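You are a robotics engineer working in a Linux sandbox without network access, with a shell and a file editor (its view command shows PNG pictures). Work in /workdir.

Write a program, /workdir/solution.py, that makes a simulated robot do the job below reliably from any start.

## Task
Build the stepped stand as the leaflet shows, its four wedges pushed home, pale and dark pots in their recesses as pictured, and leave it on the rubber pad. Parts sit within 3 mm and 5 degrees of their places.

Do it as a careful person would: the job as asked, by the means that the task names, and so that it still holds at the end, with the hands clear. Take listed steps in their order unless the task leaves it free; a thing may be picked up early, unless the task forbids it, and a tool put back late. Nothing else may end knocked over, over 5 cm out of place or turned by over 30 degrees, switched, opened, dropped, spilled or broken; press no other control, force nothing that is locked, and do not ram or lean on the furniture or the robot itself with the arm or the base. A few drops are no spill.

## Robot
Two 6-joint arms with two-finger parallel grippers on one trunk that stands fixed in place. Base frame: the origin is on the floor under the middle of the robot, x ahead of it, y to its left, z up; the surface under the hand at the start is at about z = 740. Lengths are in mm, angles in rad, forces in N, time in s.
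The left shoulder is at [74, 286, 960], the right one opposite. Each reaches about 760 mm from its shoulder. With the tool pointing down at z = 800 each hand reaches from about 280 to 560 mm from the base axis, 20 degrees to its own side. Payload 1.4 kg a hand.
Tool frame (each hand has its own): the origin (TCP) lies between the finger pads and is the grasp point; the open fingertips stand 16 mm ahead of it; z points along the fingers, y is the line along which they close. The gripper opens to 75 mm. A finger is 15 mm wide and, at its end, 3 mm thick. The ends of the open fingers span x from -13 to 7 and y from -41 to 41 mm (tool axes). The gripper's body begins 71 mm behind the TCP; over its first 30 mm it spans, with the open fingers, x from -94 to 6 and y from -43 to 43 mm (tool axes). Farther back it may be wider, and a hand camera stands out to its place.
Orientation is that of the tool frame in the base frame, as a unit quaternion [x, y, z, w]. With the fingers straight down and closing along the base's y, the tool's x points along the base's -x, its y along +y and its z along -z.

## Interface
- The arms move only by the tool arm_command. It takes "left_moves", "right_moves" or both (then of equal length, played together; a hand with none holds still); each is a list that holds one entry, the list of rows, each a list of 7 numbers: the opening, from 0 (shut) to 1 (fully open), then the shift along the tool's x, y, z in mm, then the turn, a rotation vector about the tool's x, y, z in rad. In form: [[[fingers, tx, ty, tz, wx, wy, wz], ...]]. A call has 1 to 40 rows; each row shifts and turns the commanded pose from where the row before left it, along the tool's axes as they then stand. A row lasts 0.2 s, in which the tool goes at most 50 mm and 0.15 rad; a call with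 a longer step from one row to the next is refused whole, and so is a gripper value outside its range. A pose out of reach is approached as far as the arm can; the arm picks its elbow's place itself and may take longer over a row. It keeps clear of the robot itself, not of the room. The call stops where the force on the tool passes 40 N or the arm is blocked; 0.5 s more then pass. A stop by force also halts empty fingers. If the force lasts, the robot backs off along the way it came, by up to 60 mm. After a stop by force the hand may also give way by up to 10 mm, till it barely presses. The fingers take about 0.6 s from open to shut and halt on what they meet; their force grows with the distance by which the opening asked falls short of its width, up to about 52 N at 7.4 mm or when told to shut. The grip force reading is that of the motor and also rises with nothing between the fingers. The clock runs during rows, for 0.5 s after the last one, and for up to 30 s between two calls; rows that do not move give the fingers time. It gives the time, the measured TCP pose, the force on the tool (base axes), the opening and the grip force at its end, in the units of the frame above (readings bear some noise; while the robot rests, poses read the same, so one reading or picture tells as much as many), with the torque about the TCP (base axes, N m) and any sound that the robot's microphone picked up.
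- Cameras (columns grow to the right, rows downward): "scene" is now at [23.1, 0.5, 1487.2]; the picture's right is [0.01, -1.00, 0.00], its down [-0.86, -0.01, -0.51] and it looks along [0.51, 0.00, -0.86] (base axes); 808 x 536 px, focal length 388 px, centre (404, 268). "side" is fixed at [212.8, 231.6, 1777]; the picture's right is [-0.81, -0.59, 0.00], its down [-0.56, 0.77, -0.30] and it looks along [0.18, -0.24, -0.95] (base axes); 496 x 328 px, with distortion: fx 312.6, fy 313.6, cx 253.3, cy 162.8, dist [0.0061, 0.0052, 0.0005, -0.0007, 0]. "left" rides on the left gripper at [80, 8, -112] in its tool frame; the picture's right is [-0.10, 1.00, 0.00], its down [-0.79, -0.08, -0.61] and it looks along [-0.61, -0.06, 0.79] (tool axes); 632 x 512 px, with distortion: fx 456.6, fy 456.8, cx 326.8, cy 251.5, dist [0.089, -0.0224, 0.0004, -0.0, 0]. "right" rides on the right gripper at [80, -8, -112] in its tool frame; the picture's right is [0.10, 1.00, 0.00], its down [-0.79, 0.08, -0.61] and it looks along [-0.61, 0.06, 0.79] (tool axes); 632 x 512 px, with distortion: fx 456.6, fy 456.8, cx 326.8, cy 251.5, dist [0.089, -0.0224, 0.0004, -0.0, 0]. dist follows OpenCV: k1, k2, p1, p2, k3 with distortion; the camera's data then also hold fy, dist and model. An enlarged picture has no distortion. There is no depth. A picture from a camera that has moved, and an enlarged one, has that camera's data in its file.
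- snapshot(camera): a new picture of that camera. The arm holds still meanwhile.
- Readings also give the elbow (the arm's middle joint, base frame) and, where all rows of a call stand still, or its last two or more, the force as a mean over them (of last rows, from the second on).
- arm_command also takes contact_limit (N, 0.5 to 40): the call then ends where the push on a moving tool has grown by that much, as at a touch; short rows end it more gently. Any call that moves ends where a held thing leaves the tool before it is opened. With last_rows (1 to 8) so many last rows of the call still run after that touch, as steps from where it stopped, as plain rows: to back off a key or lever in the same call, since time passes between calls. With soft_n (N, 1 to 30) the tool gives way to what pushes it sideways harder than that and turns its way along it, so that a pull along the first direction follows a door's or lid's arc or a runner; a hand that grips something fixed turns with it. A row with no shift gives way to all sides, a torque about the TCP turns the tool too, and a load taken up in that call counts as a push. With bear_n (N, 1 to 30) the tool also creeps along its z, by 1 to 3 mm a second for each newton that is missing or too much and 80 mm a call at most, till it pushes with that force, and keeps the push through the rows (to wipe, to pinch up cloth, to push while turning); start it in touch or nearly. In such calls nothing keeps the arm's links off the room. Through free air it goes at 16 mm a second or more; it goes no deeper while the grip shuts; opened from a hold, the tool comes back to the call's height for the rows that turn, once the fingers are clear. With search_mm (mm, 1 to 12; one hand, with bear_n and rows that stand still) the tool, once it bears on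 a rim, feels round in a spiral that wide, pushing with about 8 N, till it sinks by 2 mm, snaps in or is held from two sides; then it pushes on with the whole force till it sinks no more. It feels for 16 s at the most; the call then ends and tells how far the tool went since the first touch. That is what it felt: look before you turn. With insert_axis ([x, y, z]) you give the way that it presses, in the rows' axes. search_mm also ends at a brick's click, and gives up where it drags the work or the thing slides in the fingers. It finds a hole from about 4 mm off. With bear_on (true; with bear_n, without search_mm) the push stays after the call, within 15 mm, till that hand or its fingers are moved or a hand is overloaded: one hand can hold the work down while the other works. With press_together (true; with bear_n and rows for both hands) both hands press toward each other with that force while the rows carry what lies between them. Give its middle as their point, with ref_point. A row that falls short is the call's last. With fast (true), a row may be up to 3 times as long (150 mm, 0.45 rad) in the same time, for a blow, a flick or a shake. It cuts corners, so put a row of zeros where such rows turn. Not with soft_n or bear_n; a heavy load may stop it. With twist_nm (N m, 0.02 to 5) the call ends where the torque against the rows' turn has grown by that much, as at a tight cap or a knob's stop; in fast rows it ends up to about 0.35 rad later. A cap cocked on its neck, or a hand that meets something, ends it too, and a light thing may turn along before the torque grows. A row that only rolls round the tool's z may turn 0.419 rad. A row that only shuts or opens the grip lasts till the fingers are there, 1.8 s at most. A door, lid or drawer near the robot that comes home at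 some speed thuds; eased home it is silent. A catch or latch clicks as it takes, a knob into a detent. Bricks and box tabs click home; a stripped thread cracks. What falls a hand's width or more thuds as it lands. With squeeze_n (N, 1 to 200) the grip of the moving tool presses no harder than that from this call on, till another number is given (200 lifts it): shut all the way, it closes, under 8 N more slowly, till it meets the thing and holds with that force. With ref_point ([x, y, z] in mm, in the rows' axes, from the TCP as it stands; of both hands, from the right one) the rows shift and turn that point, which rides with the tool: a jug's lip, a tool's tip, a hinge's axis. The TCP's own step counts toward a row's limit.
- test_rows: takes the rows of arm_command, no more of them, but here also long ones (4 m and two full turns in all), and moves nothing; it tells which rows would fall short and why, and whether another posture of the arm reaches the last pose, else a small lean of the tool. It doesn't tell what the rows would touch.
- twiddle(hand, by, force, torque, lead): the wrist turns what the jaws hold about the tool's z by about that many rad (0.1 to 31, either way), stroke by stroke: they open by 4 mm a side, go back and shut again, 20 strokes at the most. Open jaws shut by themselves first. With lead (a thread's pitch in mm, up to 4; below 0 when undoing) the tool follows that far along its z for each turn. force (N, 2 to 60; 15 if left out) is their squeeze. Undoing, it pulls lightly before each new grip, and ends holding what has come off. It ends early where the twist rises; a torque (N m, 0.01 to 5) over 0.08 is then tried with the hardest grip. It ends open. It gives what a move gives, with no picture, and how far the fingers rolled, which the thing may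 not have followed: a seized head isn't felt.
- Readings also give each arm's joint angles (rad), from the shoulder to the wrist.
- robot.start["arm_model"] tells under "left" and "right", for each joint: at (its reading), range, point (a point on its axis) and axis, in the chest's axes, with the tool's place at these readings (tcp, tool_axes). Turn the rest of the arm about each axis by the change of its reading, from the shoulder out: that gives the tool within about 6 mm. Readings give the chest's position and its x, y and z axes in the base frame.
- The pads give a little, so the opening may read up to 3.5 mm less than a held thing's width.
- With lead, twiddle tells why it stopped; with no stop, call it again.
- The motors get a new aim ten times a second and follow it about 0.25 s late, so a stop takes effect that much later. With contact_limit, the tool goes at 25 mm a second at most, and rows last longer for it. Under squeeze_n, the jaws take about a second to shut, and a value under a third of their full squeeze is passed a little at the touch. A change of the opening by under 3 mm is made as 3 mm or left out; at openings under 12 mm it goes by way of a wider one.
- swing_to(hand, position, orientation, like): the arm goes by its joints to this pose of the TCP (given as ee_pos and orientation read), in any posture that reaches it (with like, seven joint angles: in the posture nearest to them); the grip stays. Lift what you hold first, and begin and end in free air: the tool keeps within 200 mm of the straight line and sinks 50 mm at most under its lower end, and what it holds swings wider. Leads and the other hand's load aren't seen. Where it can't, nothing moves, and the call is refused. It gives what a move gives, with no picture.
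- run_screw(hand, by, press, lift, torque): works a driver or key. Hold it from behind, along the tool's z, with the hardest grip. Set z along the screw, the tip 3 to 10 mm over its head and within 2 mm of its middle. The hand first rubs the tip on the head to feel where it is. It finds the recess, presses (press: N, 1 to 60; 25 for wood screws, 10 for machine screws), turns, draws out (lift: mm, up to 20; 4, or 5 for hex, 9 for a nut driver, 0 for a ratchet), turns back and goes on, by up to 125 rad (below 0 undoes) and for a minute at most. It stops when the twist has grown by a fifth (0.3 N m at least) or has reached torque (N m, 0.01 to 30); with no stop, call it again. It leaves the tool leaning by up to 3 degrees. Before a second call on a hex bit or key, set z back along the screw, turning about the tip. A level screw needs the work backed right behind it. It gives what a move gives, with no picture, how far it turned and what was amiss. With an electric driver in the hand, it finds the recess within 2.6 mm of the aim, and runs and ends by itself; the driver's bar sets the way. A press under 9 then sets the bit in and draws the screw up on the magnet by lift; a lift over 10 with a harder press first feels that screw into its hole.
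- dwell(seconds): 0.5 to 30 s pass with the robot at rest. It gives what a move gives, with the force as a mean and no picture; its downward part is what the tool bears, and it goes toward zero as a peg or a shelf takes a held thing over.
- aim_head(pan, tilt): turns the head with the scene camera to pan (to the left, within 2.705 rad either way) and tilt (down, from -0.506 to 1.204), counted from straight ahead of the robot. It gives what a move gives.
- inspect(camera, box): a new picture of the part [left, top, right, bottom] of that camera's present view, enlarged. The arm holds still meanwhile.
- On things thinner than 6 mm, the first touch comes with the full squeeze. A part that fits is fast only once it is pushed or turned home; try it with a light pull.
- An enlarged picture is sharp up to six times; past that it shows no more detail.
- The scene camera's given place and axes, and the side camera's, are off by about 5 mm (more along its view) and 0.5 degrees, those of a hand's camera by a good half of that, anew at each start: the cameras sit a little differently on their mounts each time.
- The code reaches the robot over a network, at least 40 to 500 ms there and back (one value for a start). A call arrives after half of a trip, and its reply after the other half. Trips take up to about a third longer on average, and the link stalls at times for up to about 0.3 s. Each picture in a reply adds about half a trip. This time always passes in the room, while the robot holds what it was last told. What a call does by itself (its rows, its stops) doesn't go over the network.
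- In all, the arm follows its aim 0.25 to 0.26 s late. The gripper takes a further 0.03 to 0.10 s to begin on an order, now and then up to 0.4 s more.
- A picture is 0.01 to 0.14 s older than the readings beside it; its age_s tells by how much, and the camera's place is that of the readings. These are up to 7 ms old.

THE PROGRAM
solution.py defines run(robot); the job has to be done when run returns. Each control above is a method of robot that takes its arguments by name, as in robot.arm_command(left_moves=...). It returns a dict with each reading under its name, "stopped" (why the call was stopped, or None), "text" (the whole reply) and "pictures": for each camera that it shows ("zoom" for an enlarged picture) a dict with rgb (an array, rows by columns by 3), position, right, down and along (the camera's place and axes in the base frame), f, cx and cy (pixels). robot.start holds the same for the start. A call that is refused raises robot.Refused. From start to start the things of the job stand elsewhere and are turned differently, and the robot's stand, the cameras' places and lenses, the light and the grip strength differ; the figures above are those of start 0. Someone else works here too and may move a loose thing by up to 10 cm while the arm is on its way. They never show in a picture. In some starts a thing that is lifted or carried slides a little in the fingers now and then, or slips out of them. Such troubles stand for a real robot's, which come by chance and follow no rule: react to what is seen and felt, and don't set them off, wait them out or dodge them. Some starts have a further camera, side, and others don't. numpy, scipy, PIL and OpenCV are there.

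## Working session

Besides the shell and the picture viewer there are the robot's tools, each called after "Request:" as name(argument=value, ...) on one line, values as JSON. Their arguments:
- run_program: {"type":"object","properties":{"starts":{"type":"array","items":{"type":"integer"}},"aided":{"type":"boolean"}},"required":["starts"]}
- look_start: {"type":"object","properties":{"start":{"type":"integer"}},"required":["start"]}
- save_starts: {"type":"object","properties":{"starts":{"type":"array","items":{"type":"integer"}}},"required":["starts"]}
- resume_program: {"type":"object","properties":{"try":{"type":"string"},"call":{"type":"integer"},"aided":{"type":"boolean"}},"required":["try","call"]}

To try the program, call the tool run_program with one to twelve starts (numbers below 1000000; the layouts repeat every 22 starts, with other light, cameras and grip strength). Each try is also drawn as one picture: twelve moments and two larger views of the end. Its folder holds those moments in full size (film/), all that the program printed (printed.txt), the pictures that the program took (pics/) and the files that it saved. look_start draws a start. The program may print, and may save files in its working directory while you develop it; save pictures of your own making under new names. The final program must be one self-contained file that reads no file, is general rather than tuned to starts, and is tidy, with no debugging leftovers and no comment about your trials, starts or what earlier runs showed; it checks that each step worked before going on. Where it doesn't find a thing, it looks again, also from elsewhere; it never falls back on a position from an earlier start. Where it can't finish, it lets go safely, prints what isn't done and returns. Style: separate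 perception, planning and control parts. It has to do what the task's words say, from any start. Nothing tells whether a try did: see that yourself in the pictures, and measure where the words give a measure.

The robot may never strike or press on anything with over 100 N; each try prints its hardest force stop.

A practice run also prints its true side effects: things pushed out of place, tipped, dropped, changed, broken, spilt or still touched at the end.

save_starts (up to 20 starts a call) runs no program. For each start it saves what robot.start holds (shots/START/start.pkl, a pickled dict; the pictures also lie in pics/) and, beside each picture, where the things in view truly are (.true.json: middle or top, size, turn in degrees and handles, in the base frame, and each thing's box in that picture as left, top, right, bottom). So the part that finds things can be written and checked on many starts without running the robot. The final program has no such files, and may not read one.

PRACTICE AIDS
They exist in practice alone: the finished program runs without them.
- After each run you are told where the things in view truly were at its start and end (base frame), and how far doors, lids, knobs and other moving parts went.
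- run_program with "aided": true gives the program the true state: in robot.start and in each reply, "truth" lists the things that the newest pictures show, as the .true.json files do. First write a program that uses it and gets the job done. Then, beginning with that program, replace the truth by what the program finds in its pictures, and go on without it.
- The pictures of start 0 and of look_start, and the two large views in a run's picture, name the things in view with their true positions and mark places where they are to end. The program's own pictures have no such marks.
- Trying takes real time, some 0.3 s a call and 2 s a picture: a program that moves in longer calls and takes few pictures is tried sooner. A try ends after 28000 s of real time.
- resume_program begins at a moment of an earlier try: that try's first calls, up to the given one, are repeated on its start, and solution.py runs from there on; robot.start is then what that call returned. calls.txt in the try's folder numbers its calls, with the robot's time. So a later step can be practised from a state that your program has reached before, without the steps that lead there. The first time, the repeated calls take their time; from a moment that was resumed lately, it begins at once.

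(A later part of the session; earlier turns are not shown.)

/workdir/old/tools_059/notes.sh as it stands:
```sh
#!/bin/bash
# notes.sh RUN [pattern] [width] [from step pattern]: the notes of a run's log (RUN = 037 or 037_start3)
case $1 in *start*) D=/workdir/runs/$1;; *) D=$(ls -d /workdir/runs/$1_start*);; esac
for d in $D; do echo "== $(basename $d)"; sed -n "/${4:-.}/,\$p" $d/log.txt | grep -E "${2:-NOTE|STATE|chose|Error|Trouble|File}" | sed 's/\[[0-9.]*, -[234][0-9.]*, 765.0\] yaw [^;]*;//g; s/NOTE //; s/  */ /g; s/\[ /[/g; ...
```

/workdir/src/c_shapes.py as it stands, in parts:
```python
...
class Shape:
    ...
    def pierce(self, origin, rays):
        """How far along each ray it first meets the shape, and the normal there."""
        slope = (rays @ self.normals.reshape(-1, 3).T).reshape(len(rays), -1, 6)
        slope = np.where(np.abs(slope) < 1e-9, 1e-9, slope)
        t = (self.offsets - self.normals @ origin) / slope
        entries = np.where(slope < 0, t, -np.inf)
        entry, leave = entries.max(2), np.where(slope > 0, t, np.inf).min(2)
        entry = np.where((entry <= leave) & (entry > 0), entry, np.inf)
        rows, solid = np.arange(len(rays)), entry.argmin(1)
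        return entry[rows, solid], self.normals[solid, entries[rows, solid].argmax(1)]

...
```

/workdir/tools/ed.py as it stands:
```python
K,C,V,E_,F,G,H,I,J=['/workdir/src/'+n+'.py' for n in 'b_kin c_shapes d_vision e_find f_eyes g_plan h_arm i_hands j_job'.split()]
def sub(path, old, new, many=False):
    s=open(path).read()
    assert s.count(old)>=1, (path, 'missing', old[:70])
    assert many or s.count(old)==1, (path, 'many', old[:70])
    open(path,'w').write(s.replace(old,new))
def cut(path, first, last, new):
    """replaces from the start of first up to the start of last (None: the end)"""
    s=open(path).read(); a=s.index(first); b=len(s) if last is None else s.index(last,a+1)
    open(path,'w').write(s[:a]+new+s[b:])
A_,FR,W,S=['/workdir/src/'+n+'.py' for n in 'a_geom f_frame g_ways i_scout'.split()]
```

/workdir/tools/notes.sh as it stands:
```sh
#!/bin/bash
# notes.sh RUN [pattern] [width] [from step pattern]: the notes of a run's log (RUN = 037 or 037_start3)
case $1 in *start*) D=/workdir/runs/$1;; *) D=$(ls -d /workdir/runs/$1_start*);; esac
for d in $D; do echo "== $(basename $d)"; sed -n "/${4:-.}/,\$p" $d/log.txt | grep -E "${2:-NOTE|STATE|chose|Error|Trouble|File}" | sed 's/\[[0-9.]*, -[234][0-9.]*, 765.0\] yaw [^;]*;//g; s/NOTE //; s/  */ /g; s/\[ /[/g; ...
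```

```bash
cd /workdir && python3 - <<'E'
exec(open('/workdir/tools/ed.py').read())
sub(C, '''"""How far along each ray it first meets the shape, and the normal there."""''', '''"""How far along each ray it first meets the shape, and the normal there. What is right at the origin, like a
        camera's own mount, is passed."""''')
sub(C, "(entry <= leave) & (entry > 0), entry", "(entry <= leave) & (entry > 20), entry")
E
grep -n "pierce" src/*.py; cat src/j_job.py
```

```text
src/c_shapes.py:65:    def pierce(self, origin, rays):
src/d_vision.py:99:            t, n = shape.pierce(start, local[near])


# ---------------------------------------------------------------- the job

SCOOP = 12.0


class Job:
    """The leaflet's steps."""

    def __init__(self, robot):
        self.rig, self.world = Rig(robot), World()
        self.eyes = Eyes(self.rig, self.world)
        self.frame = Frame(self.world, self.eyes)
        self.hands = Hands(self.rig, self.world, self.eyes)
        self.scout = Scout(self.hands, self.frame)
        self.porter = Porter(self.hands, self.frame, self.scout)
        self.left, self.right = self.rig.arms
        self.pale = []

    # -- the frame

    def hold(self, arm, board, later=(), doubt=spread((1, 1, 0.2), (1.5, 0.1, 0.5))):
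        """Gets hold of a board where it stands."""
        if arm.held is not board:
            grasp = self.hands.choose(arm, board, board_grasps(), later)
            if not grasp:
                raise Trouble("a board can't be taken")
            self.hands.take(arm, board, grasp, doubt)

    def stand_board(self, arm, board, T):
        """Stands a board on the pad, and keeps hold of it."""
        hands = self.hands
        if arm.held is not board:
            self.hold(arm, board, [T], spread((2, 1, 0.1), (2, 0.1, 0.5)))
            hands.lift(arm, 30)
        hands.carry(arm, lambda: shifted(T, Z * 14), lambda: hands.measure(arm, scene=board.at(BOARD.corners)))
        hands.bring(arm, shifted(T, Z * 3))
        arm.load = None
        arm.glide([hands.tool_for(arm, shifted(T, -Z * 3))], 0.1)

    def first_board(self):
        self.stand_board(self.right, self.frame.boards[0], self.frame.base.T @ pose(-Y * BOARD_Y))

    def stretcher(self, x):
        """The left hand pushes a stretcher through a mortise of the board that the right hand holds."""
        hands, arm, board = self.hands, self.left, self.frame.boards[0]
        tip = -Y * TENON_END

        def place(depth, up=1.0, droop=3.0):
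            return board.T @ in_mortise(x, depth, up, droop)

        def measure():
            board.doubt, board.surprise = spread(0.3, 0.15), spread(1.5, 0.7)
            hands.measure(arm, [board], corners_of([board, part]))

        self.hold(self.right, board)
        later = [place(-20, 0), place(TENON, 0)]
        self.scout.review(STRETCHER)
        part = self.porter.fetch(arm, self.world.loose(STRETCHER), stretcher_grasps(), later)
        hands.carry(arm, lambda: place(-20, 4), measure)
        joint = Joint(place, 16, Z, (1.1, 2.4), tip, -board.T[:3, 1], push=(3, 3), enough=2)
        hands.insert(arm, joint, measure)
        for beyond in (3, 7, 12):
            arm.glide([hands.tool_for(arm, place(TENON + beyond, 0.3))], 0.15)
            measure()
            self.note("home", joint.depth(part), arm.force)
            if joint.depth(part) > TENON - 1.5:
                break
        arm.glide([hands.tool_for(arm, place(TENON + 2, 0, DROOP))], 0.15)
        measure()
        self.note("lowered", apply(inv(board.T), part.at(tip)), arm.force)
        hands.let_go(arm)
        self.world.placed.append(part)

    def second_board(self):
        if self.right.held is self.frame.boards[0]:
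            self.hands.let_go(self.right)
        self.hands.park(self.left)
        self.stand_board(self.right, self.frame.boards[1], self.frame.base.T @ pose(Y * (TENON_END + 15)))
        self.hands.let_go(self.right)
        self.frame.stretchers = sorted(self.world.of(STRETCHER), key=lambda b: b.T[0, 3])

    def raise_tenons(self):
        """Tilts the first board back until the stretchers' free ends are higher than the second board's mortises."""
        hands, arm, first, stretchers = self.hands, self.right, self.frame.boards[0], self.frame.stretchers
        for part, x in zip(stretchers, MORTISE_X):
            part.parent, part.local = first, in_mortise(x, TENON, 0, DROOP)
        upright, tilt = standing(first.T), 5.0
        for _ in range(6):
            T = turned(upright, upright[:3, 0] * math.radians(tilt), apply(upright, -6 * Y))
            arm.glide([hands.tool_for(arm, shifted(T, -4 * Z))], 0.15)
            self.frame.measure_tenons(arm)
            short = PAD_Z + 31 - self.frame.tenon_ends()[:, 2].mean()
            self.note("tilt", tilt, P6(first.T), short, *[P6(p.local) for p in stretchers], TRUE("stretcher"))
            if short < 1.5:
                return
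            tilt += min(4.5, short / 3.3)
        raise Trouble("the stretchers' ends don't rise")

    def thread_on(self):
        """The second board leans back, reaches under the tenons' ends with its mortises' lower edges, scoops them up
        and straightens over them."""
        hands, arm, second = self.hands, self.left, self.frame.boards[1]
        edges = np.array([(x, -6, MORTISE_Z - 7) for x in MORTISE_X])
        edge = edges.mean(0)

        def level():
            ends = self.frame.tenon_ends()
            along = unit((ends[1] - ends[0]) * (1, 1, 0))
            return pose(ends.mean(0), np.array([along, np.cross(Z, along), Z]).T)

        def place(depth, up, lean, frame=None):
            return (level() if frame is None else frame) @ pose((0, -depth, up), rot(X * -math.radians(lean))) @ pose(-edge)

        def depths():
            return -apply(inv(level()), second.at(edges))[:, 1]

        self.hold(self.right, self.frame.boards[0])
        leaning = second.T @ pose(Z * 6, rot(X * -math.radians(SCOOP)))
        self.hold(arm, second, [self.frame.base.T @ pose(Y * BOARD_Y), leaning])
        self.raise_tenons()
        arm.bear()
        arm.glide([shifted(arm.tool.T, Z * 8)], 0.3)
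        for reach in (1.9, 1.9, 1.2, 2.6, 1.9, 1.2, 2.6):
            hands.bring(arm, place(-5, -3.5, SCOOP), edge, 2.0)
            self.frame.measure_tenons(arm)
            for _ in range(5):
                hands.bring(arm, place(reach, -3.5, SCOOP), edge, 0.7)
                self.frame.measure_tenons(arm)
                miss = apply(inv(place(reach, -3.5, SCOOP)), second.at(edge)) - edge
                self.note("reach", depths(), miss)
                if np.abs(depths() - reach).max() < 0.8 and np.abs(miss).max() < 1.6:
                    break
            frame = level()
            arm.glide([hands.tool_for(arm, place(*stage, frame)) for stage in
                       ((reach, 3.5, SCOOP), (5, 3.5, SCOOP / 2), (10, 2.5, 0), (16, 1.5, -1))], 0.1)
            self.frame.measure_tenons(arm, 0.5)
            self.note("scooped", depths(), arm.force, TRUE("stretcher"), TRUE("board"))
            if depths().min() > 8:
                return
            arm.glide([hands.tool_for(arm, place(-6, 1.5, 0, frame))], 0.15)
            for part, x in zip(self.frame.stretchers, MORTISE_X):
                part.local = in_mortise(x, TENON, 0, DROOP)
        raise Trouble("the second board does not go onto the tenons")

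    def close_frame(self):
        """Both hands push the boards home against the stretchers' shoulders."""
        hands, left, right = self.hands, self.left, self.right
        (first, second), stretchers = self.frame.boards, self.frame.stretchers
        left.glide([shifted(left.tool.T, -10 * first.T[:3, 1])], 0.15)
        upright = standing(first.T)
        right.glide([hands.tool_for(right, shifted(upright, -4 * Z))], 0.15)
        for part, x in zip(stretchers, MORTISE_X):
            part.local = in_mortise(x, TENON, 0, -0.5)
        for beyond in (3, 7, 11, 15, 19):
            left.glide([hands.tool_for(left, upright @ pose((0, 2 * BOARD_Y - beyond, 1.5)))], 0.15)
            self.frame.measure_tenons(left, 0.5)
            gape = self.frame.spans(MORTISE_X, MORTISE_Z).max()
            self.note("spans", beyond, gape, P6(inv(first.T) @ second.T), left.force)
            if beyond > 7 and gape < 0.7:
                break
        if gape > 3:
            raise Trouble("the frame does not close")
        middle = between(first.T, second.T, 0.5)
        hands.let_go(left)
        hands.let_go(right)
        hands.park(left)
        hands.park(right)
        self.frame.base.T = standing(middle)
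        self.frame.watch()

    def strain_boards(self, press, turn):
        """Both hands take the boards so far inward of their places and turn their tops outward by so many degrees."""
        hands, arms = self.hands, (self.right, self.left)
        try:
            for arm, board in zip(arms, self.frame.boards):
                self.hold(arm, board)
            for share, arm in itertools.product((0.3, 0.65, 1), arms):
                outward = rot(X * -arm.sign * math.radians(share * turn))
                joint = pose((0, arm.sign * (BOARD_Y - share * press), MORTISE_Z), outward)
                arm.glide([hands.tool_for(arm, self.frame.base.T @ joint @ pose(-Z * MORTISE_Z))], 0.15)
        finally:
            for arm in arms:
                if arm.held:
                    hands.let_go(arm)
        self.hands.make_way()
        self.frame.watch()

    def square_frame(self):
        """Sets boards upright that the wedges have left leaning together, too close for the shelves."""
        self.hands.make_way()
        self.frame.watch()
        for turn in (1.2, 2.4, 3.6):
            self.note("narrow", self.frame.spans(STEP_X, STEP_Z))
            if (self.frame.spans(STEP_X, STEP_Z) > (-0.9, -1.6, -2.4)).all():
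                return
            self.strain_boards(0, turn)

    # -- wedges, shelves, sign and pots

    def leave(self, arm, joint, bearer, depth=None, way=Z * HOVER):
        """Lets a part go, at home or at the given depth, and makes sure that it sits in its joint."""
        part = arm.held
        self.hands.let_go(arm, bearer, way)
        part.T = joint.path(joint.home if depth is None else depth)
        part.doubt, part.surprise = spread(1, 0.7), spread(3, 4)
        seen = self.eyes.look(arm, [part, *self.frame.slacken()[:1]], [], corners_of([part]), [part], 0.25)
        self.note("left", part.name, bool(seen), joint.depth(part), P6(inv(joint.path(joint.home)) @ part.T), TRUE(part.name))
        if not seen and self.eyes.misses(self.eyes.scene_view(corners_of([part])), part, 0.3):
            part.attach(None)
            raise Lost(part)
        if not joint.seats(part):
            raise Trouble("the %s does not sit in its place" % part.name)
        self.world.placed.append(part)

    def wedge(self, side, index):
        """Drives a wedge into the slot at one side of a stretcher."""
        hands, stretcher, arm = self.hands, self.frame.stretchers[index], self.left if side > 0 else self.right

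        def gape():
            return max(0, *self.frame.spans(MORTISE_X[index], (MORTISE_Z, STEP_Z[0])))

        def hover():
            return shifted(joint.path(-14), (4 + gape()) * joint.aside)

        def measure():
            hands.measure(arm, self.frame.slacken(), apply(joint.path(0), 2 * WEDGE.corners))

        self.hands.make_way()
        self.scout.review(POT)
        self.frame.watch()
        part = max(self.world.loose(WEDGE), key=lambda b: (bool(b.parent), b.T[1, 3]))
        for press in (4, 8):
            self.note("gape", gape())
            if gape() > 4 and not part.parent:
                self.strain_boards(press, 0)
        mouth, joint = wedge_joints(stretcher, side)
        started = part.parent is self.frame.base
        if started:
            part.T = joint.path(joint.depth(part))
            hands.take(arm, part, arm.grasp, spread(0.7, (0.5, 2, 0.5)))
        else:
            self.porter.fetch(arm, [part], blind_wedge_grasps() if (side, index) == (-1, 1) else wedge_grasps(),
                       [hover(), shifted(joint.path(WEDGE_HOME), gape() * joint.aside)],
                       self.world.of(WEDGE_HOLDER) + [stretcher], spread((1, 1, 0.1), 1.5))
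            hands.carry(arm, hover, measure)
        try:
            if not started:
                hands.insert(arm, mouth, measure)
            for vigour, lack in ((1.0, 0.3), (1.4, 0.8), (1.8, 1.8), (2.2, 0)):
                hands.drive(arm, joint, vigour=vigour)
                measure()
                self.note("driven", joint.depth(part), joint.miss(part), TRUE(part.name))
                if joint.depth(part) > WEDGE_HOME - lack:
                    break
        except Trouble:
            self.frame.watch()
            if not mouth.holds(part):    # once the slot holds the wedge, drawing it out would lift the frame
                raise
        if not mouth.holds(part):
            raise Trouble("the wedge is not in its slot")
        self.leave(arm, joint, self.frame.base, joint.depth(part), Z * 25 + Y * side * 10)

    def shelf(self, level):
        """Lays a shelf over the tabs of one step."""
        hands, arm, x, z = self.hands, self.left, STEP_X[level], STEP_Z[level] + 10
        if level == 0 and not arm.held:
            self.square_frame()
        self.scout.review(SHELF)
        first, second = end_joints(self.frame, x, z, (0.9, 3.0), rock=(2.8, 0.7))

        def hover():
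            return self.frame.bridge(x - 6, z, (-14, -10))

        def measure():
            hands.measure(arm, self.frame.slacken()[:3], corners_of([arm.held]))

        self.porter.fetch(arm, self.world.loose(SHELF), shelf_grasps(), [hover(), first.path(-5), second.path(10)])
        hands.carry(arm, hover, measure)
        hands.insert(arm, first, measure)
        hands.insert(arm, second, measure)
        self.leave(arm, second, self.frame.base)

    def sign(self):
        """Lowers the sign through the posts' forks until its notches sit on them."""
        hands, part = self.hands, self.world.of(SIGN)[0]
        self.hands.make_way()
        self.frame.watch()
        forks = fork_joint(self.frame)
        first, second = end_joints(self.frame, POST_X, SLOT_Z, (1.0, 3), enough=2)

        def measure():
            hands.measure(arm, self.frame.slacken()[:3], corners_of([part]))

        def fitness(arm):
            grasp = hands.choose(arm, part, sign_grasps(arm.sign), later)
            return grasp.merit + 2 * arm.sign if grasp else -np.inf

        later = [forks.path(-12), first.path(-5), second.path(NOTCH_DEPTH)]
        arm = next((arm for arm in self.rig.arms if arm.held), None) or max(self.rig.arms, key=fitness)
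        self.porter.fetch(arm, [part], sign_grasps(arm.sign), later, doubt=spread((1, 3, 0.1), (0.1, 2, 0.5)))
        hands.carry(arm, lambda: forks.path(-12), measure)
        for joint in (forks, first, second):
            hands.insert(arm, joint, measure)
        self.leave(arm, second, self.frame.base)
        hands.park(arm)

    def sort_pots(self):
        """Tells the three pale pots from the dark ones."""
        self.scout.review(POT)
        pots = self.world.of(POT)
        view = self.eyes.scene_view(corners_of(pots))
        pots.sort(key=lambda part: np.median(self.eyes.colours(view, part).mean(1)))
        self.note("shades", *[np.median(self.eyes.colours(view, part).mean(1)) for part in pots])
        self.pale = pots[3:]

    def pot(self, level, side):
        """Sets a pot of the leaflet's colour into one recess."""
        hands, arm = self.hands, self.right
        shelf = sorted(self.world.of(SHELF), key=lambda b: b.T[2, 3])[level]
        joint = recess_joint(self.frame, shelf, side)
        later = [joint.path(-10), joint.path(joint.home)]

        def measure():
            hands.measure(arm, self.frame.slacken()[:1])

        self.hands.make_way()
        self.frame.watch()
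        self.scout.review(POT)
        pots = [part for part in self.world.loose(POT) if (part in self.pale) == (PALE_SIDE[level] == side)]
        self.porter.fetch(arm, pots, pot_grasps(), later)
        hands.carry(arm, lambda: joint.path(-12) @ pose(-4 * X), measure)
        hands.insert(arm, joint, measure)
        self.leave(arm, joint, shelf)

    def inspect(self):
        """Looks the finished stand over."""
        self.hands.make_way()
        self.frame.watch()
        view = self.eyes.scene_view(corners_of(self.frame.parts() + self.world.placed))
        amiss = [part.name for part in self.world.placed if self.eyes.misses(view, part, 0.3)]
        if amiss:
            raise Trouble("not to be seen in place: " + ", ".join(amiss))

    # -- the whole

    def steps(self):
        """The steps in the leaflet's order, each after the name of what it does."""
        return [("finding the kit", step) for step in (self.scout.start_up, self.scout.survey, self.scout.warm_up)] \
            + [("the first board", self.first_board)] \
            + [("the stretchers", self.stretcher, x) for x in MORTISE_X[::-1]] \
            + [("the second board", step) for step in (self.second_board, self.thread_on, self.close_frame)] \
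            + [("the wedges", self.scout.find_wedges)] \
            + [("the wedges", self.wedge, side, index) for index in (0, 1) for side in (-1, 1)] \
            + [("the shelves", self.shelf, level) for level in range(3)] \
            + [("the sign", self.sign), ("the pots", self.sort_pots)] \
            + [("the pots", self.pot, level, side) for level in range(3) for side in (1, -1)] \
            + [("the last check", self.inspect)]

    def attempt(self, step, *arguments):
        """Does a step; after a mishap, finds what went astray or backs off, and does it again."""
        mishap = None
        for _ in range(5):
            try:
                if mishap:
                    self.recover(mishap)
                return step(*arguments)
            except (Trouble, ValueError) as trouble:
                self.note("TROUBLE", trouble, *([P6(trouble.part.T), TRUE(trouble.part.name)] if isinstance(trouble, Lost) else []))
                mishap = trouble
        raise mishap

    def recover(self, mishap):
        """Backs off, measures the frame afresh, finds what was lost and stands up what has fallen."""
        part = mishap.part if isinstance(mishap, Lost) else None
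        for arm in self.rig.arms:
            if part and arm.held is part:
                self.hands.forget(arm)
        if self.world.pad:
            for arm in self.rig.arms:
                if not (arm.held and arm.held.shape is BOARD):
                    self.hands.withdraw(arm)
            self.hands.make_way()
        if self.frame.closed():
            self.frame.watch()
        if part and not self.scout.find(part):
            raise Lost(part)
        self.note("found", part and P6(part.T))
        for part in self.world.loose(POT, WEDGE):
            if not part.parent:
                self.porter.stand_up(part)

    def give_up(self, reason, undone):
        """Says what is left to do, frees the hands and takes them clear."""
        print("Stopped: %s. Not done: %s." % (reason, ", ".join(dict.fromkeys(undone))))
        for arm in self.rig.arms:
            with contextlib.suppress(Trouble, ValueError):
                if arm.held:
                    self.hands.lay_aside(arm)
                if self.world.pad:
                    self.hands.park(arm)

    def run(self):
        steps = self.steps()
        for index, (_, *step) in enumerate(steps):
            try:
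                self.attempt(*step)
            except Exception as trouble:
                return self.give_up(trouble, [name for name, *_ in steps[index:]])
        print("The stand is built.")


def run(robot):
    Job(robot).run()
```

```bash
cd /workdir && cat src/h_arm.py
```

```text
# ---------------------------------------------------------------- control

class Lost(Trouble):
    """A part is not where it was, on the table or in a hand."""

    def __init__(self, part):
        super().__init__("the %s went astray" % part.name)
        self.part = part


class Rig:
    """The link to the robot; every reply brings both arms up to date."""

    def __init__(self, robot):
        self.robot = robot
        self.arms = self.left, self.right = Arm(self, "left"), Arm(self, "right")

    def call(self, name, **arguments):
        try:
            reply = getattr(self.robot, name)(**arguments)
        except self.robot.Refused as refusal:
            raise Trouble(str(refusal))
        for arm in self.arms:
            arm.take_in(reply)
        return reply

    def picture(self, camera, box=None):
        reply = self.robot.snapshot(camera=camera) if box is None else self.robot.inspect(camera=camera, box=box)
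        return next(iter(reply["pictures"].values()))


class Arm:
    """One arm. Poses given to it and told by it are true poses in the room, not readings."""

    STIFFNESS = np.array([80.0, 80, 80, 10, 10, 10]) * 1000
    WRIST_GIVE = 0.003    # the turn of the hand that no reading shows, for each newton across its fingers

    def __init__(self, rig, side):
        start = rig.robot.start
        self.rig, self.side, self.sign = rig, side, 1 if side == "left" else -1
        self.kin = Kinematics(start["arm_model"][side], np.array(start["chest position"]))
        self.calibration = Calibration(self.kin, self.kin.inverse(hand_pose((400, 150 * self.sign, 820), X)))
        self.tool = Body("hand", palm_shape(self.sign), np.eye(4))
        self.tool.surprise = spread(3.5, 0.6)
        self.fingers = [Body("finger", shape, np.eye(4), self.tool) for shape in FINGERS]
        self.link_solids = link_solids(self.kin)
        self.links = [Body("link", shape, T) for shape, T in self.link_solids]
        self.held = self.grasp = self.grip_width = self.source = self.effort = self.load = None
        self.take_in(start)
        self.camera = Body("camera", None, inv(self.read) @ camera_pose(start["pictures"][side]), self.tool,
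                           spread((3, 3, 5), 0.35))
        self.aim, self.order = self.read, min(self.opening, STROKE)
        self.lead, self.sense, self.friction = np.zeros(6), np.zeros(6), np.array([2.5, 3.5, 2, 2.5, 3, 3.5]) / 1000

    def take_in(self, reply):
        self.angles = reply[self.side + "_joint angles"]
        self.q = np.array(self.angles)[[0, 1, 3, 4, 5, 6]]
        told = pose(reply[self.side + "_ee_pos"], Rotation.from_quat(reply[self.side + "_orientation"]).as_matrix())
        self.read = between(told, self.kin.forward(self.q), 0.5)
        self.opening = reply[self.side + "_opening"]
        self.force = np.array(reply[self.side + "_ft_force"])
        self.calibration.follow(self.q, self.read)
        self.refresh()

    def refresh(self):
        self.tool.T = self.calibration.true_pose()
        for finger, (_, T) in zip(self.fingers, finger_poses(self.opening)):
            finger.local = T
        for link, frame, (_, T) in zip(self.links, self.kin.frames(self.q)[1:], self.link_solids):
            link.T = frame @ T

    def bodies(self):
        return [self.tool] + self.fingers + self.links

    def posture(self, T):
        return self.calibration.posture_for(T)

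    def slack(self, T):
        return self.kin.slack(self.posture(T))

    def solids(self, T, opening):
        """The shapes of the hand and the links, their poses and their berths, if the tool were at this pose."""
        frames = self.kin.frames(self.posture(T))[1:]
        return [(shape, T @ local, 0) for shape, local in finger_poses(opening)] + [(self.tool.shape, T, 4)] \
            + [(shape, frame @ local, 6) for frame, (shape, local) in zip(frames, self.link_solids)]

    def _send(self, aims, **options):
        """Plays rows through the given aims."""
        rows = []
        for aim in aims:
            d, w = gap(self.aim, aim)
            n = 1 + int(max(np.linalg.norm(d) / 48, np.linalg.norm(w) / 0.145))
            for i in range(n):
                step = inv(between(self.aim, aim, i / n)) @ between(self.aim, aim, (i + 1) / n)
                rows.append([self.order / STROKE, *map(float, step[:3, 3]), *map(float, rotvec(step))])
            self.aim = aim
        for i in range(0, len(rows), 40):
            reply = self.rig.call("arm_command", **{self.side + "_moves": [rows[i:i + 40]]}, **options)
            stopped = reply["stopped"] or "out of reach" in reply["text"] and "out of reach"
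            if stopped:
                self.aim, self.lead = self.read, np.zeros(6)
                if not reply["stopped"]:
                    self._aim_at_rest()
                break
        for arm in self.rig.arms:
            if arm.held and (arm.opening < arm.grip_width - 3 or arm is self and "left the tool" in reply["text"]):
                raise Lost(arm.held)
        return stopped

    def _aim_at_rest(self):
        """Sets the motors' aim, which is not known after rows that fell short, to where the tool is."""
        self.rig.call("swing_to", hand=self.side, position=self.aim[:3, 3].tolist(), like=list(self.angles),
                      orientation=Rotation.from_matrix(self.aim[:3, :3]).as_quat().tolist())

    def play(self, poses, efforts=None):
        """Sends the tool through poses, one to a row, and each with its own effort if these are given; tells why it was
        stopped, if it was."""
        postures = [self.posture(T) for T in poses]
        if any(q is None for q in postures):
            raise Trouble("a place is out of reach")
        aims = []
        for before, q, self.effort in zip([self.q] + postures, postures, efforts or [self.effort] * len(poses)):
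            self.sense = np.clip(self.sense + (q - before) / 0.003, -1, 1)
            aims.append(self.kin.forward(q + self.lead + self.friction * self.sense + self._strain(q)))
        return self._send(aims)

    def _strain(self, q):
        """How far the soft joints must be asked beyond a posture to bear the load and to exert the effort there, each
        a force and the point of the tool at which it acts."""
        wrench = np.zeros(6)
        for force, point in filter(None, (self.load, self.effort)):
            wrench += np.r_[force, np.cross(self.kin.forward(q)[:3, :3] @ point, force)]
        return self.kin.jacobian(q).T @ wrench / self.STIFFNESS

    def bear(self):
        """Takes the held part's weight."""
        weight, centre = self.held.shape.heft
        self.load = weight * Z, apply(self.held.local, centre)

    def glide(self, waypoints, pace=1.0):
        """Goes along straight lines through the waypoints, gently at their ends."""
        poses, A = [], self.tool.T
        for B in waypoints:
            d, w = gap(A, B)
            n = math.ceil(max(np.linalg.norm(d) / 26, np.linalg.norm(w) / 0.085) / pace + 0.6)
            poses += [between(A, B, 0.5 - 0.5 * math.cos(math.pi * i / n)) for i in range(1, n + 1)]
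            A = B
        stopped = self.play(poses + [A] * 2)
        if stopped:
            raise Trouble("the %s arm was stopped: %s" % (self.side, stopped))

    def swing(self, T):
        """Goes to a pose with all joints turning evenly, so that none comes to its end on the way."""
        turn = self.posture(T) - self.q
        shares = 0.5 - 0.5 * np.cos(np.linspace(0, math.pi, 5 + int(np.abs(turn).max() / 0.06)))
        self.play([self.kin.forward(self.q + s * turn) for s in shares[1:]] + [T] * 2)

    def correct(self, T):
        """Learns from how the tool has missed the pose that it was sent to."""
        weights = np.array([1, 1, 1, 120, 120, 120])
        miss = np.linalg.lstsq(self.kin.jacobian(self.q) * weights[:, None], np.concatenate(gap(self.tool.T, T)) * weights,
                               rcond=0.02)[0]
        self.lead = self.lead + 0.6 * miss * min(1, 0.04 / np.abs(miss).max())
        self.lead *= min(1, 0.05 / np.abs(self.lead).max())

    def settle(self, T, within=0.8, point=(0, 0, 0), tries=3):
        """Works off what friction and load leave between the tool, at a point of it, and a pose; never by force."""
        for _ in range(tries):
            miss = apply(T, point) - self.tool.at(point)
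            if np.linalg.norm(miss) < within and np.linalg.norm(gap(self.tool.T, T)[1]) < 0.012 * within:
                return
            if np.linalg.norm(miss) > 6 and self.force @ unit(miss) < -10:
                self.relax()
                raise Trouble("the %s arm has met something" % self.side)
            self.correct(T)
            self.play([T] * 3)

    def move(self, T, within=0.8, point=(0, 0, 0), pace=0.5):
        self.glide([T], pace)
        self.settle(T, within, point)

    def retreat(self, way, slack=0.08, pace=0.5):
        """Shifts the tool, drawing it back along its fingers instead as far as the reach demands."""
        back = -np.linalg.norm(way) * self.tool.T[:3, 2]
        poses = [shifted(self.tool.T, (1 - share) * way + share * back) for share in (0, 0.25, 0.5, 0.75, 1)]
        self.glide([next((T for T in poses if self.slack(T) > slack), max(poses, key=self.slack))], pace)

    def sink(self, height):
        """Goes down by so much, or until it touches."""
        self._send([shifted(self.aim, -Z * height)], contact_limit=6)

    def set_fingers(self, width):
        self.order = float(np.clip(width, 0, STROKE))
        self._send([self.aim])

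    def relax(self):
        """Lets the tool stop pressing on anything."""
        self.sense, self.lead, self.effort, self.load = np.zeros(6), 0.5 * self.lead, None, None
        self.play([self.tool.T] * 2)
```

```bash
cd /workdir && N=60 tools/notes.sh 060_start103 "watch|STATE|TROUBLE" 130 "STATE close_frame"
```

```text
== 060_start103
[225 391s] STATE close_frame step 8
[244 428s] > watch
[245 428s] watch [307.2 -21.3 744. ] [-0. 0. 1.4] [0.1 -86.2 0.1] [0. 0. -0.4] 0.81 [-0.2 86.6 0. ] [-0.2 0. -0.5] 0.87
[245 428s] STATE find_wedges step 9
[248 428s] STATE wedge -1 0 step 10
[249 428s] > watch
[250 428s] watch [307.2 -21.4 744. ] [-0. 0. 1.4] [0.1 -86.1 0.1] [0. 0. -0.5] 0.81 [-0.2 86.6 0. ] [-0.2 0. -0.5] 0.87
[303 518s] STATE wedge 1 0 step 11
[305 525s] > watch
[306 525s] watch [307.4 -21.8 744. ] [-0. 0. 1.5] [-0.1 -86.3 0. ] [0. 0. 0.1] 0.82 [-0.2 86.6 0. ] [-0.2 0. -0.3] 0.86
[412 700s] STATE wedge -1 1 step 12
[414 707s] > watch
[415 707s] watch [307.2 -18.9 744. ] [-0. 0. 1.] [0.1 -86.5 0. ] [-0.1 0. -1.2] 0.83 [-0.5 86.4 0. ] [-0.3 0. -0.2] 0.86
[471 802s] STATE wedge 1 1 step 13
[473 810s] > watch
[474 810s] watch [308.2 -20. 744. ] [-0. 0. 0.7] [-0.1 -86.2 0. ] [-0. -0. -0.4] 0.82 [-0.3 86.1 0. ] [-0. -0. 0.2] 0.87
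[573 982s] STATE shelf 0 step 14
[574 990s] > watch
[575 990s] watch [310. -16.3 744. ] [0. 0. 3.4] [-0.3 -85.7 0. ] [-0.4 -0. 0.2] 0.84 [-0.1 86. 0. ] [-0. -0. 0.1] 0.86
[632 1089s] STATE shelf 1 step 15
[803 1431s] TROUBLE the shelf does not go into its place
[807 1437s] > watch
[808 1437s] watch [308.5 -8.9 744. ] [0. 0. 2.6] [0.1 -87.4 0. ] [-2.9 0. -0.1] 0.84 [-0.2 85.5 -0. ] [-0.8 -0. -0.4] 0.81
[967 1748s] TROUBLE the shelf does not go into its place
[971 1754s] > watch
[972 1754s] watch [307.3 5.8 744. ] [0. 0. 0.9] [0.1 -87.8 0.1] [-4.1 0. 0. ] 0.84 [-0.3 85.8 -0. ] [-1.7 -0. -0. ] 0.86
[1132 2062s] TROUBLE the shelf does not go into its place
[1136 2068s] > watch
[1137 2068s] watch [306.6 28.2 744. ] [-0. 0. -1.4] [0. -87.5 0.1] [-4.3 0. 0.2] 0.72 [-0.3 85.6 -0. ] [-2. -0. -0.2] 0.86
[1311 2385s] TROUBLE the shelf does not sit in its place
[1316 2398s] > watch
[1317 2398s] watch [304.8 54.2 744.1] [-0.1 0. -3.4] [0. -78.4 0.1] [-3.6 0. 2. ] 0.40 [-0.1 98.6 -0.3] [-2. -0. -0.6] 0.80
[1318 2398s] watch [304.4 52.9 744.1] [-0.1 0. -3.8] [0.6 -83.5 -0. ] [-4.4 -0. -0.6] 0.36 [-0.3 94.1 -0.1] [-2.3 0. 2.9] 0.61
[1318 2398s] watch [431.5 60.5 744. ] [-0. -0. -2.] [-0.1 -85.6 -0. ] [-1.1 -0. 1.4] 0.25 [-0.1 89.1 0. ] [1.8 -0. 0.1] 0.10
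[1318 2398s] watch [244.7 49.8 744. ] [-0. -0. -6.2] [-0.3 -84. -0. ] [-5.2 -0. 1.3] 0.32 [0.3 88.3 0. ] [-1.8 -0. -2.4] 0.31
[1318 2398s] watch [244.3 77.4 744. ] [0. -0. -2.3] [-0.1 -83.8 -0. ] [0.9 0. 0.3] 0.33 [-0.6 85.3 -0. ] [4.5 -0. -2.2] 0.21
[1318 2398s] watch [305.5 58. 744. ] [-0. -0. -3.3] [-0.1 -87.9 0. ] [-4.2 -0.1 -0.9] 0.38 [-0.4 94.9 -0.3] [-2. -0. -0.8] 0.83
[1318 2398s] watch [429.4 71.2 744. ] [0. 0. -2.7] [0.5 -84.3 0. ] [0.3 -0. 3. ] 0.44 [-0.5 83.6 -0. ] [0.5 0. -1.1] 0.18
[1318 2398s] watch [244.5 62.5 744. ] [-0. -0. -1.4] [0.3 -87.4 0. ] [-0.2 0. -0.6] 0.31 [-1.3 85. -0. ] [3.1 -0. -2.3] 0.19
[1318 2398s] watch [305.5 58. 744. ] [-0. -0. -3.3] [-0.1 -87.9 0. ] [-4.2 -0.1 -0.9] 0.38 [-0.4 94.9 -0.3] [-2. -0. -0.8] 0.83
[1319 2398s] watch [305.3 58.1 744. ] [-0. -0. -3.5] [0.3 -82.4 0. ] [-1.7 0. 1.6] 0.23 [-0.5 94.9 -0.3] [-2. -0. -0.7] 0.82
[1320 2398s] TROUBLE the shelf went astray [208.9 258.3 740. ] [0. -0. -4.1] [203, 282, 745] yaw -93.0 tilt 0 z [740, 750]; [288, 
```

```bash
cd /workdir && cat src/i_hands.py
```

```text
# ---------------------------------------------------------------- control: taking, carrying and letting go

HOVER = 45.0


class Hands:
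    """Moves of the arms that are planned round the room and checked by the cameras."""

    def __init__(self, rig, world, eyes):
        self.rig, self.world, self.eyes = rig, world, eyes

    def planner(self, arm, ignore=(), opening=None):
        return Planner(arm, self.world, [a for a in self.rig.arms if a is not arm], ignore, opening)

    def travel(self, arm, T, ignore=()):
        route = self.planner(arm, ignore).route(T)
        arm.lead = 0.5 * arm.lead
        arm.glide(route, 0.8 if arm.held else 1.0)
        arm.settle(T, 4.0)

    def carry(self, arm, place, measure):
        """Takes the held part to the pose that place() gives, and measures it before it sinks in among other things."""
        self.travel(arm, self.planner(arm).clear_above(self.tool_for(arm, place())))
        measure()
        if np.linalg.norm(gap(arm.held.T, place())[0]) > 8:
            arm.move(self.tool_for(arm, place()), 4.0)
            measure()

    def withdraw(self, arm):
        """Stops pressing and rises clear."""
        arm.relax()
        if arm.held:
            arm.bear()
        arm.glide([self.planner(arm).clear_above(arm.tool.T)], 0.4)

    def rest_pose(self, arm):
        if arm.sign > 0:
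            return hand_pose((300, 400, 1000), X, 15)
        return hand_pose((290, self.world.pad.T[1, 3] - 350, 1015), X, 15)

    def park(self, arm):
        if np.linalg.norm(gap(arm.tool.T, self.rest_pose(arm))[0]) > 30:
            self.travel(arm, self.rest_pose(arm))

    def make_way(self):
        """Takes the free hands out of the scene camera's sight."""
        for arm in self.rig.arms:
            if not arm.held:
                self.park(arm)

    def choose(self, arm, part, grasps, later=(), ignore=(), turnable=True):
        """The best grasp that can be taken where the part is and kept at its later poses, or None. A part that looks
        the same from several sides is renamed to suit."""
        now, then = self.planner(arm, ignore), self.planner(arm, [part, *ignore])
        best, top, start = None, -np.inf, part.T
        for grasp in sorted(grasps, key=lambda g: -g.merit):
            if grasp.merit + Planner.EASY <= top:
                break
            now.opening = then.opening = grasp.opening
            kept = None
            for symmetry in part.shape.symmetries[:None if turnable else 1]:
                ease = now.ease([shifted(start @ symmetry @ grasp.T, Z * up) for up in (3, HOVER)])
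                if ease > 0 and grasp.merit + ease > top:
                    kept = then.ease([T @ grasp.closed for T in later]) if kept is None else kept
                    if kept > 0 and grasp.merit + min(ease, kept) > top:
                        best, top, part.T = grasp, grasp.merit + min(ease, kept), start @ symmetry
        return best

    def sight(self, arm, part, hidden=False):
        """Measures a part with the hand's camera, where the fingers may hide it, and makes sure that those about it have
        not been moved."""
        if not self.eyes.look(arm, [part], [] if hidden else [part], expect=[part]):
            raise Lost(part)
        for other in self.eyes.absent:
            if self.eyes.misses(self.eyes.scene_view(corners_of([other])), other):
                raise Lost(other)

    def approach(self, arm, part, grasp, doubt):
        """Sets the open fingers to a grasp, finding the part again from close by."""
        arm.order = grasp.opening
        self.travel(arm, self.planner(arm).clear_above(shifted(part.T @ grasp.T, Z * HOVER)))
        part.doubt, part.surprise = doubt, 6 * doubt
        self.sight(arm, part, hidden=part.parent is not None)
        arm.move(shifted(part.T @ grasp.T, Z * 16), 1.5)
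        part.doubt = part.doubt + 0.1 * doubt
        self.sight(arm, part, hidden=True)
        arm.move(shifted(part.T @ grasp.T, Z * 2.5), 1.5)
        arm.move(part.T @ grasp.T, 0.9, PINCH)

    def slide(self, arm, part, grasp, T, pinch):
        """Moves a flat part over the table to a pose, pinched or only with the fingertips behind it."""
        self.approach(arm, part, grasp, ON_TABLE)
        slack = T[:3, 0] * (0 if pinch else 8)
        if pinch:
            arm.set_fingers(0)
        arm.glide([shifted(T @ grasp.T, -slack)], 0.25)
        if pinch:
            arm.set_fingers(grasp.opening)
        arm.glide([T @ grasp.T, shifted(T @ grasp.T, Z * HOVER)], 0.5)
        part.T, part.doubt = T, 2 * ON_TABLE
        self.sight(arm, part)

    def take(self, arm, part, grasp, doubt=ON_TABLE):
        """Closes the fingers on a part."""
        self.approach(arm, part, grasp, doubt)
        arm.set_fingers(0)
        if not grasp.width - 4.5 < arm.opening < grasp.width + 3:
            arm.set_fingers(grasp.opening)
            arm.retreat(Z * HOVER)
            raise Trouble("the fingers have missed the %s" % part.name) if part.parent else Lost(part)
        arm.held, arm.grip_width, arm.grasp, arm.source = part, arm.opening, grasp, part.T
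        part.attach(arm.tool)
        across = part.local[:3, :3] @ grasp.axis
        part.local = turned(part.local, np.cross(across, Y * np.sign(across[1])), PINCH)
        part.local = shifted(part.local, -Y * apply(part.local, grasp.point)[1])
        part.surprise = hinged(along(spread((4, 0.5, 4), (1.2, 6, 1.2)), part.local), apply(inv(part.local), PINCH))
        part.doubt = spread(0.4, 0.6) + 0.02 * part.surprise

    def lift(self, arm, height):
        arm.bear()
        arm.retreat(Z * height, 0.03, 0.4)
        self.measure(arm)

    def measure(self, arm, others=(), scene=None):
        """Finds the held part in the hand, and other bodies with it. A wedge is too thin for its size to tell its distance
        from the hand's camera; only the scene camera can."""
        part, usual, before = arm.held, arm.held.surprise, arm.held.local
        sight = unit(apply(before, part.shape.middle) - arm.camera.local[:3, 3])
        if part.shape is WEDGE and scene is not None:
            way = np.r_[sight @ before[:3, :3], 0, 0, 0]
            part.doubt = part.doubt + 2 * np.outer(way, way)
        tries = [(usual, 0.45, scene), (6 * usual, 0.25, corners_of([part]) if scene is None else scene)]
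        if part.shape is WEDGE and scene is None:
            tries.insert(0, (0.01 * usual, 0.7, None))
        for part.surprise, faintest, points in tries:
            fit = self.eyes.look(arm, [part, *others], [], points, [part], faintest)
            if fit:
                break
        part.surprise = usual
        if not fit:
            raise Trouble("the %s can't be made out in the hand" % part.name)
        moved = apply(part.local - before, part.shape.middle)
        ranged = any(self.eyes.confirms(fit, part, 0.6, 15, view) for view in fit.views[1:])
        if part.shape is WEDGE and not ranged and np.linalg.norm(moved) < 4.5:
            part.local = shifted(part.local, -(moved @ sight) * sight)

    def tool_for(self, arm, T):
        """The pose of the tool that gives the held part this pose."""
        return T @ inv(arm.held.local)

    def bring(self, arm, T, point=(0, 0, 0), within=0.8):
        """Takes the held part straight to a pose, most exactly at a point of it."""
        arm.move(self.tool_for(arm, T), within, apply(arm.held.local, point))

    def line_up(self, arm, joint, measure, offset):
        """Brings the held part to just before its opening, always the same way, so that the joints' friction repeats."""
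        depths = -5, -5, -5, -3.8, -2.6, -1.6, -1.3, -1.3
        for again in range(6):
            poses = [self.tool_for(arm, shifted(joint.path(depth), offset)) for depth in depths]
            arm.play(poses)
            arm.correct(poses[-1])
            measure()
            miss, allowed = joint.miss(arm.held) - offset, 1 + 0.15 * again
            self.note("line", miss, joint.depth(arm.held))
            if (np.abs([miss @ joint.across, np.linalg.norm(miss)]) < 0.55 * allowed * np.array(joint.play)).all():
                return

    def drive(self, arm, joint, offset=0.0, vigour=1.0):
        """Slides the held part into its joint, pressing the harder the less it advances and keeping it from tilting."""
        part, force, twist = arm.held, 0.0, np.zeros(3)
        side = joint.aside * (joint.depth(part) < 0.75 * joint.home)
        for _ in range(30):
            before = joint.depth(part)
            aside = side * (force > 0) * min(1.5 * vigour ** 2 + 0.15 * force, 5)
            arm.effort = force * joint.way + aside, apply(part.local, joint.point)
            steps = (1, 2, 3, 4, 4) if force else (1.2, 2.4, 3.6, 4.8, 6, 6)
            poses = [shifted(joint.path(min(before + step, joint.home + 1)), offset) for step in steps]
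            bend = min(vigour, 1.5) * Arm.WRIST_GIVE * np.cross(arm.tool.T[:3, 2], force * joint.way)
            arm.play([self.tool_for(arm, turned(T, twist + bend, apply(T, joint.point))) for T in poses])
            depth = joint.depth(part)
            tilt = gap(part.T, joint.path(depth))[1] + bend
            twist = np.clip(0.8 * twist + 0.6 * tilt, -0.1, 0.1) * (force > 0)
            self.note("drive", force, depth, joint.miss(part), np.degrees(tilt), arm.force)
            if joint.tight and np.linalg.norm(joint.miss(part)) > 7 + 0.4 * force:
                arm.effort = None
                arm.play([arm.tool.T] * 2)
                raise Trouble("the %s has slid aside" % part.name)
            if depth < before + 2:
                most = vigour * joint.push[int(depth > 0.3 * joint.home)]
                if force >= most:
                    break
                force = min(most, force + max(3, force / 2))
        arm.effort = None
        arm.play([self.tool_for(arm, joint.path(joint.depth(part) - 0.3 * force))] * 4)

    def rock(self, arm, joint):
        """Rocks the held part sideways, more and more, under a light push, so that what rests on a rim slips in."""
        part, rows = arm.held, np.arange(1, 41)
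        ways = np.array([joint.across, np.cross(joint.way, joint.across)]) * np.c_[list(joint.rock)]
        circle = np.c_[np.cos(rows * math.pi / 7), np.sin(rows * math.pi / 7)]
        forces = 1.5 * joint.way + joint.lee + np.interp(rows, (0, 28, 36, 40), (0.3, 1, 1, 0))[:, None] * circle @ ways
        arm.play([self.tool_for(arm, joint.path(min(joint.depth(part) + 2, joint.home)))] * len(rows),
                 [(force, apply(part.local, joint.point)) for force in forces])
        self.note("rocked", joint.depth(part), joint.miss(part))

    def seat(self, arm, joint, measure, offset, vigour):
        """Drives the held part in and works it on from where it sticks, unless it gives way in the fingers; tells whether
        it is in its joint to stay."""
        part = arm.held
        self.drive(arm, joint, offset, vigour)
        measure()
        first = joint.depth(part)
        self.note("driven", first, TRUE(part.name))
        stages = ((1.45, -9), (1.9, min(-3, first - 1)), (2.4, first + 1)) if joint.tight else ((1.25, -9), (1.5, -9))
        for vigour, least in stages:
            if joint.reached(part) or joint.depth(part) < (least if joint.rock else joint.entered):
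                break
            if joint.rock and not (joint.tight and joint.holds(part)):
                self.rock(arm, joint)
            self.drive(arm, joint, 0, vigour)
            measure()
            self.note("driven again", joint.depth(part), joint.miss(part), TRUE(part.name))
        return joint.holds(part) and (not joint.rock or joint.reached(part, 0.7))

    def insert(self, arm, joint, measure):
        """Lines the held part up by sight and pushes it home; where it stays on the rim, tries again a little aside."""
        self.bring(arm, joint.path(-5), joint.point, 2.0)
        tries = (0, 1), (0, 1.2), (1, 1.2), (-1, 1.2), (2, 1.2), (-2, 1.2), (0, 1.5), (1, 1.5), (-1, 1.5)
        for side, vigour in tries[:4 if joint.rock else None]:
            offset = 1.2 * side * joint.play[0] * joint.across + (vigour > 1) * joint.lee
            self.line_up(arm, joint, measure, offset)
            if self.seat(arm, joint, measure, offset, vigour):
                return
            if joint.depth(arm.held) > joint.entered:
                arm.retreat(-joint.way * (joint.depth(arm.held) + 4))
            self.bring(arm, joint.path(-6), joint.point, 2.5)
        raise Trouble("the %s does not go into its place" % arm.held.name)

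    def set_down(self, arm, T, tipped=np.eye(4)):
        """Sets the held part on a level surface, perhaps still tipped, and lets it settle between the fingers."""
        part, low = arm.held, T @ tipped
        self.carry(arm, lambda: shifted(low, Z * 14), lambda: self.measure(arm))
        self.bring(arm, shifted(low, Z * 4))
        self.measure(arm)
        self.bring(arm, shifted(low, Z * 3))
        arm.load = None
        arm.glide([self.tool_for(arm, shifted(low, -Z * 2))], 0.1)
        self.let_go(arm, gently=True)
        settled = part.T @ inv(tipped)
        part.T = pose((*settled[:2, 3], T[2, 3]), rot(Z * yaw_of(settled @ inv(T))) @ T[:3, :3])
        part.doubt = resting_doubt(part.shape, T)
        part.surprise = 3 * part.doubt
        self.sight(arm, part)

    def let_go(self, arm, parent=None, way=Z * HOVER, gently=False):
        part = arm.held
        arm.relax()
        part.attach(parent)
        arm.held, part.surprise = None, spread(2, 2)
        if gently:
            arm.set_fingers(arm.grasp.width + 5.5)
        arm.set_fingers(arm.grasp.opening)
        arm.retreat(way)

    def lay_aside(self, arm):
        """Frees a hand. What it holds aloft goes back to where it was taken or else down onto what is below."""
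        def height():
            return corners_of([arm.held])[:, 2].min() - TABLE_Z

        with contextlib.suppress(Trouble):
            if height() > 12:
                self.withdraw(arm)
                self.set_down(arm, arm.source)
        if arm.held:
            arm.sink(max(0, height() - 4))
            self.let_go(arm)

    def forget(self, arm):
        """Gives up a part that has left the hand; it has most likely dropped back into its place, or straight down."""
        part, arm.held = arm.held, None
        part.attach(None)
        arm.relax()
        arm.set_fingers(arm.grasp.opening)
        arm.retreat(Z * 20)
        if np.linalg.norm((part.T - arm.source)[:2, 3]) < 8:
            part.T = arm.source
        else:
            level = pose((*part.T[:2, 3], TABLE_Z - part.shape.low[2]), rot(Z * yaw_of(part.T)))
            part.T = bedded(part.shape, level, [self.world.pad])
```

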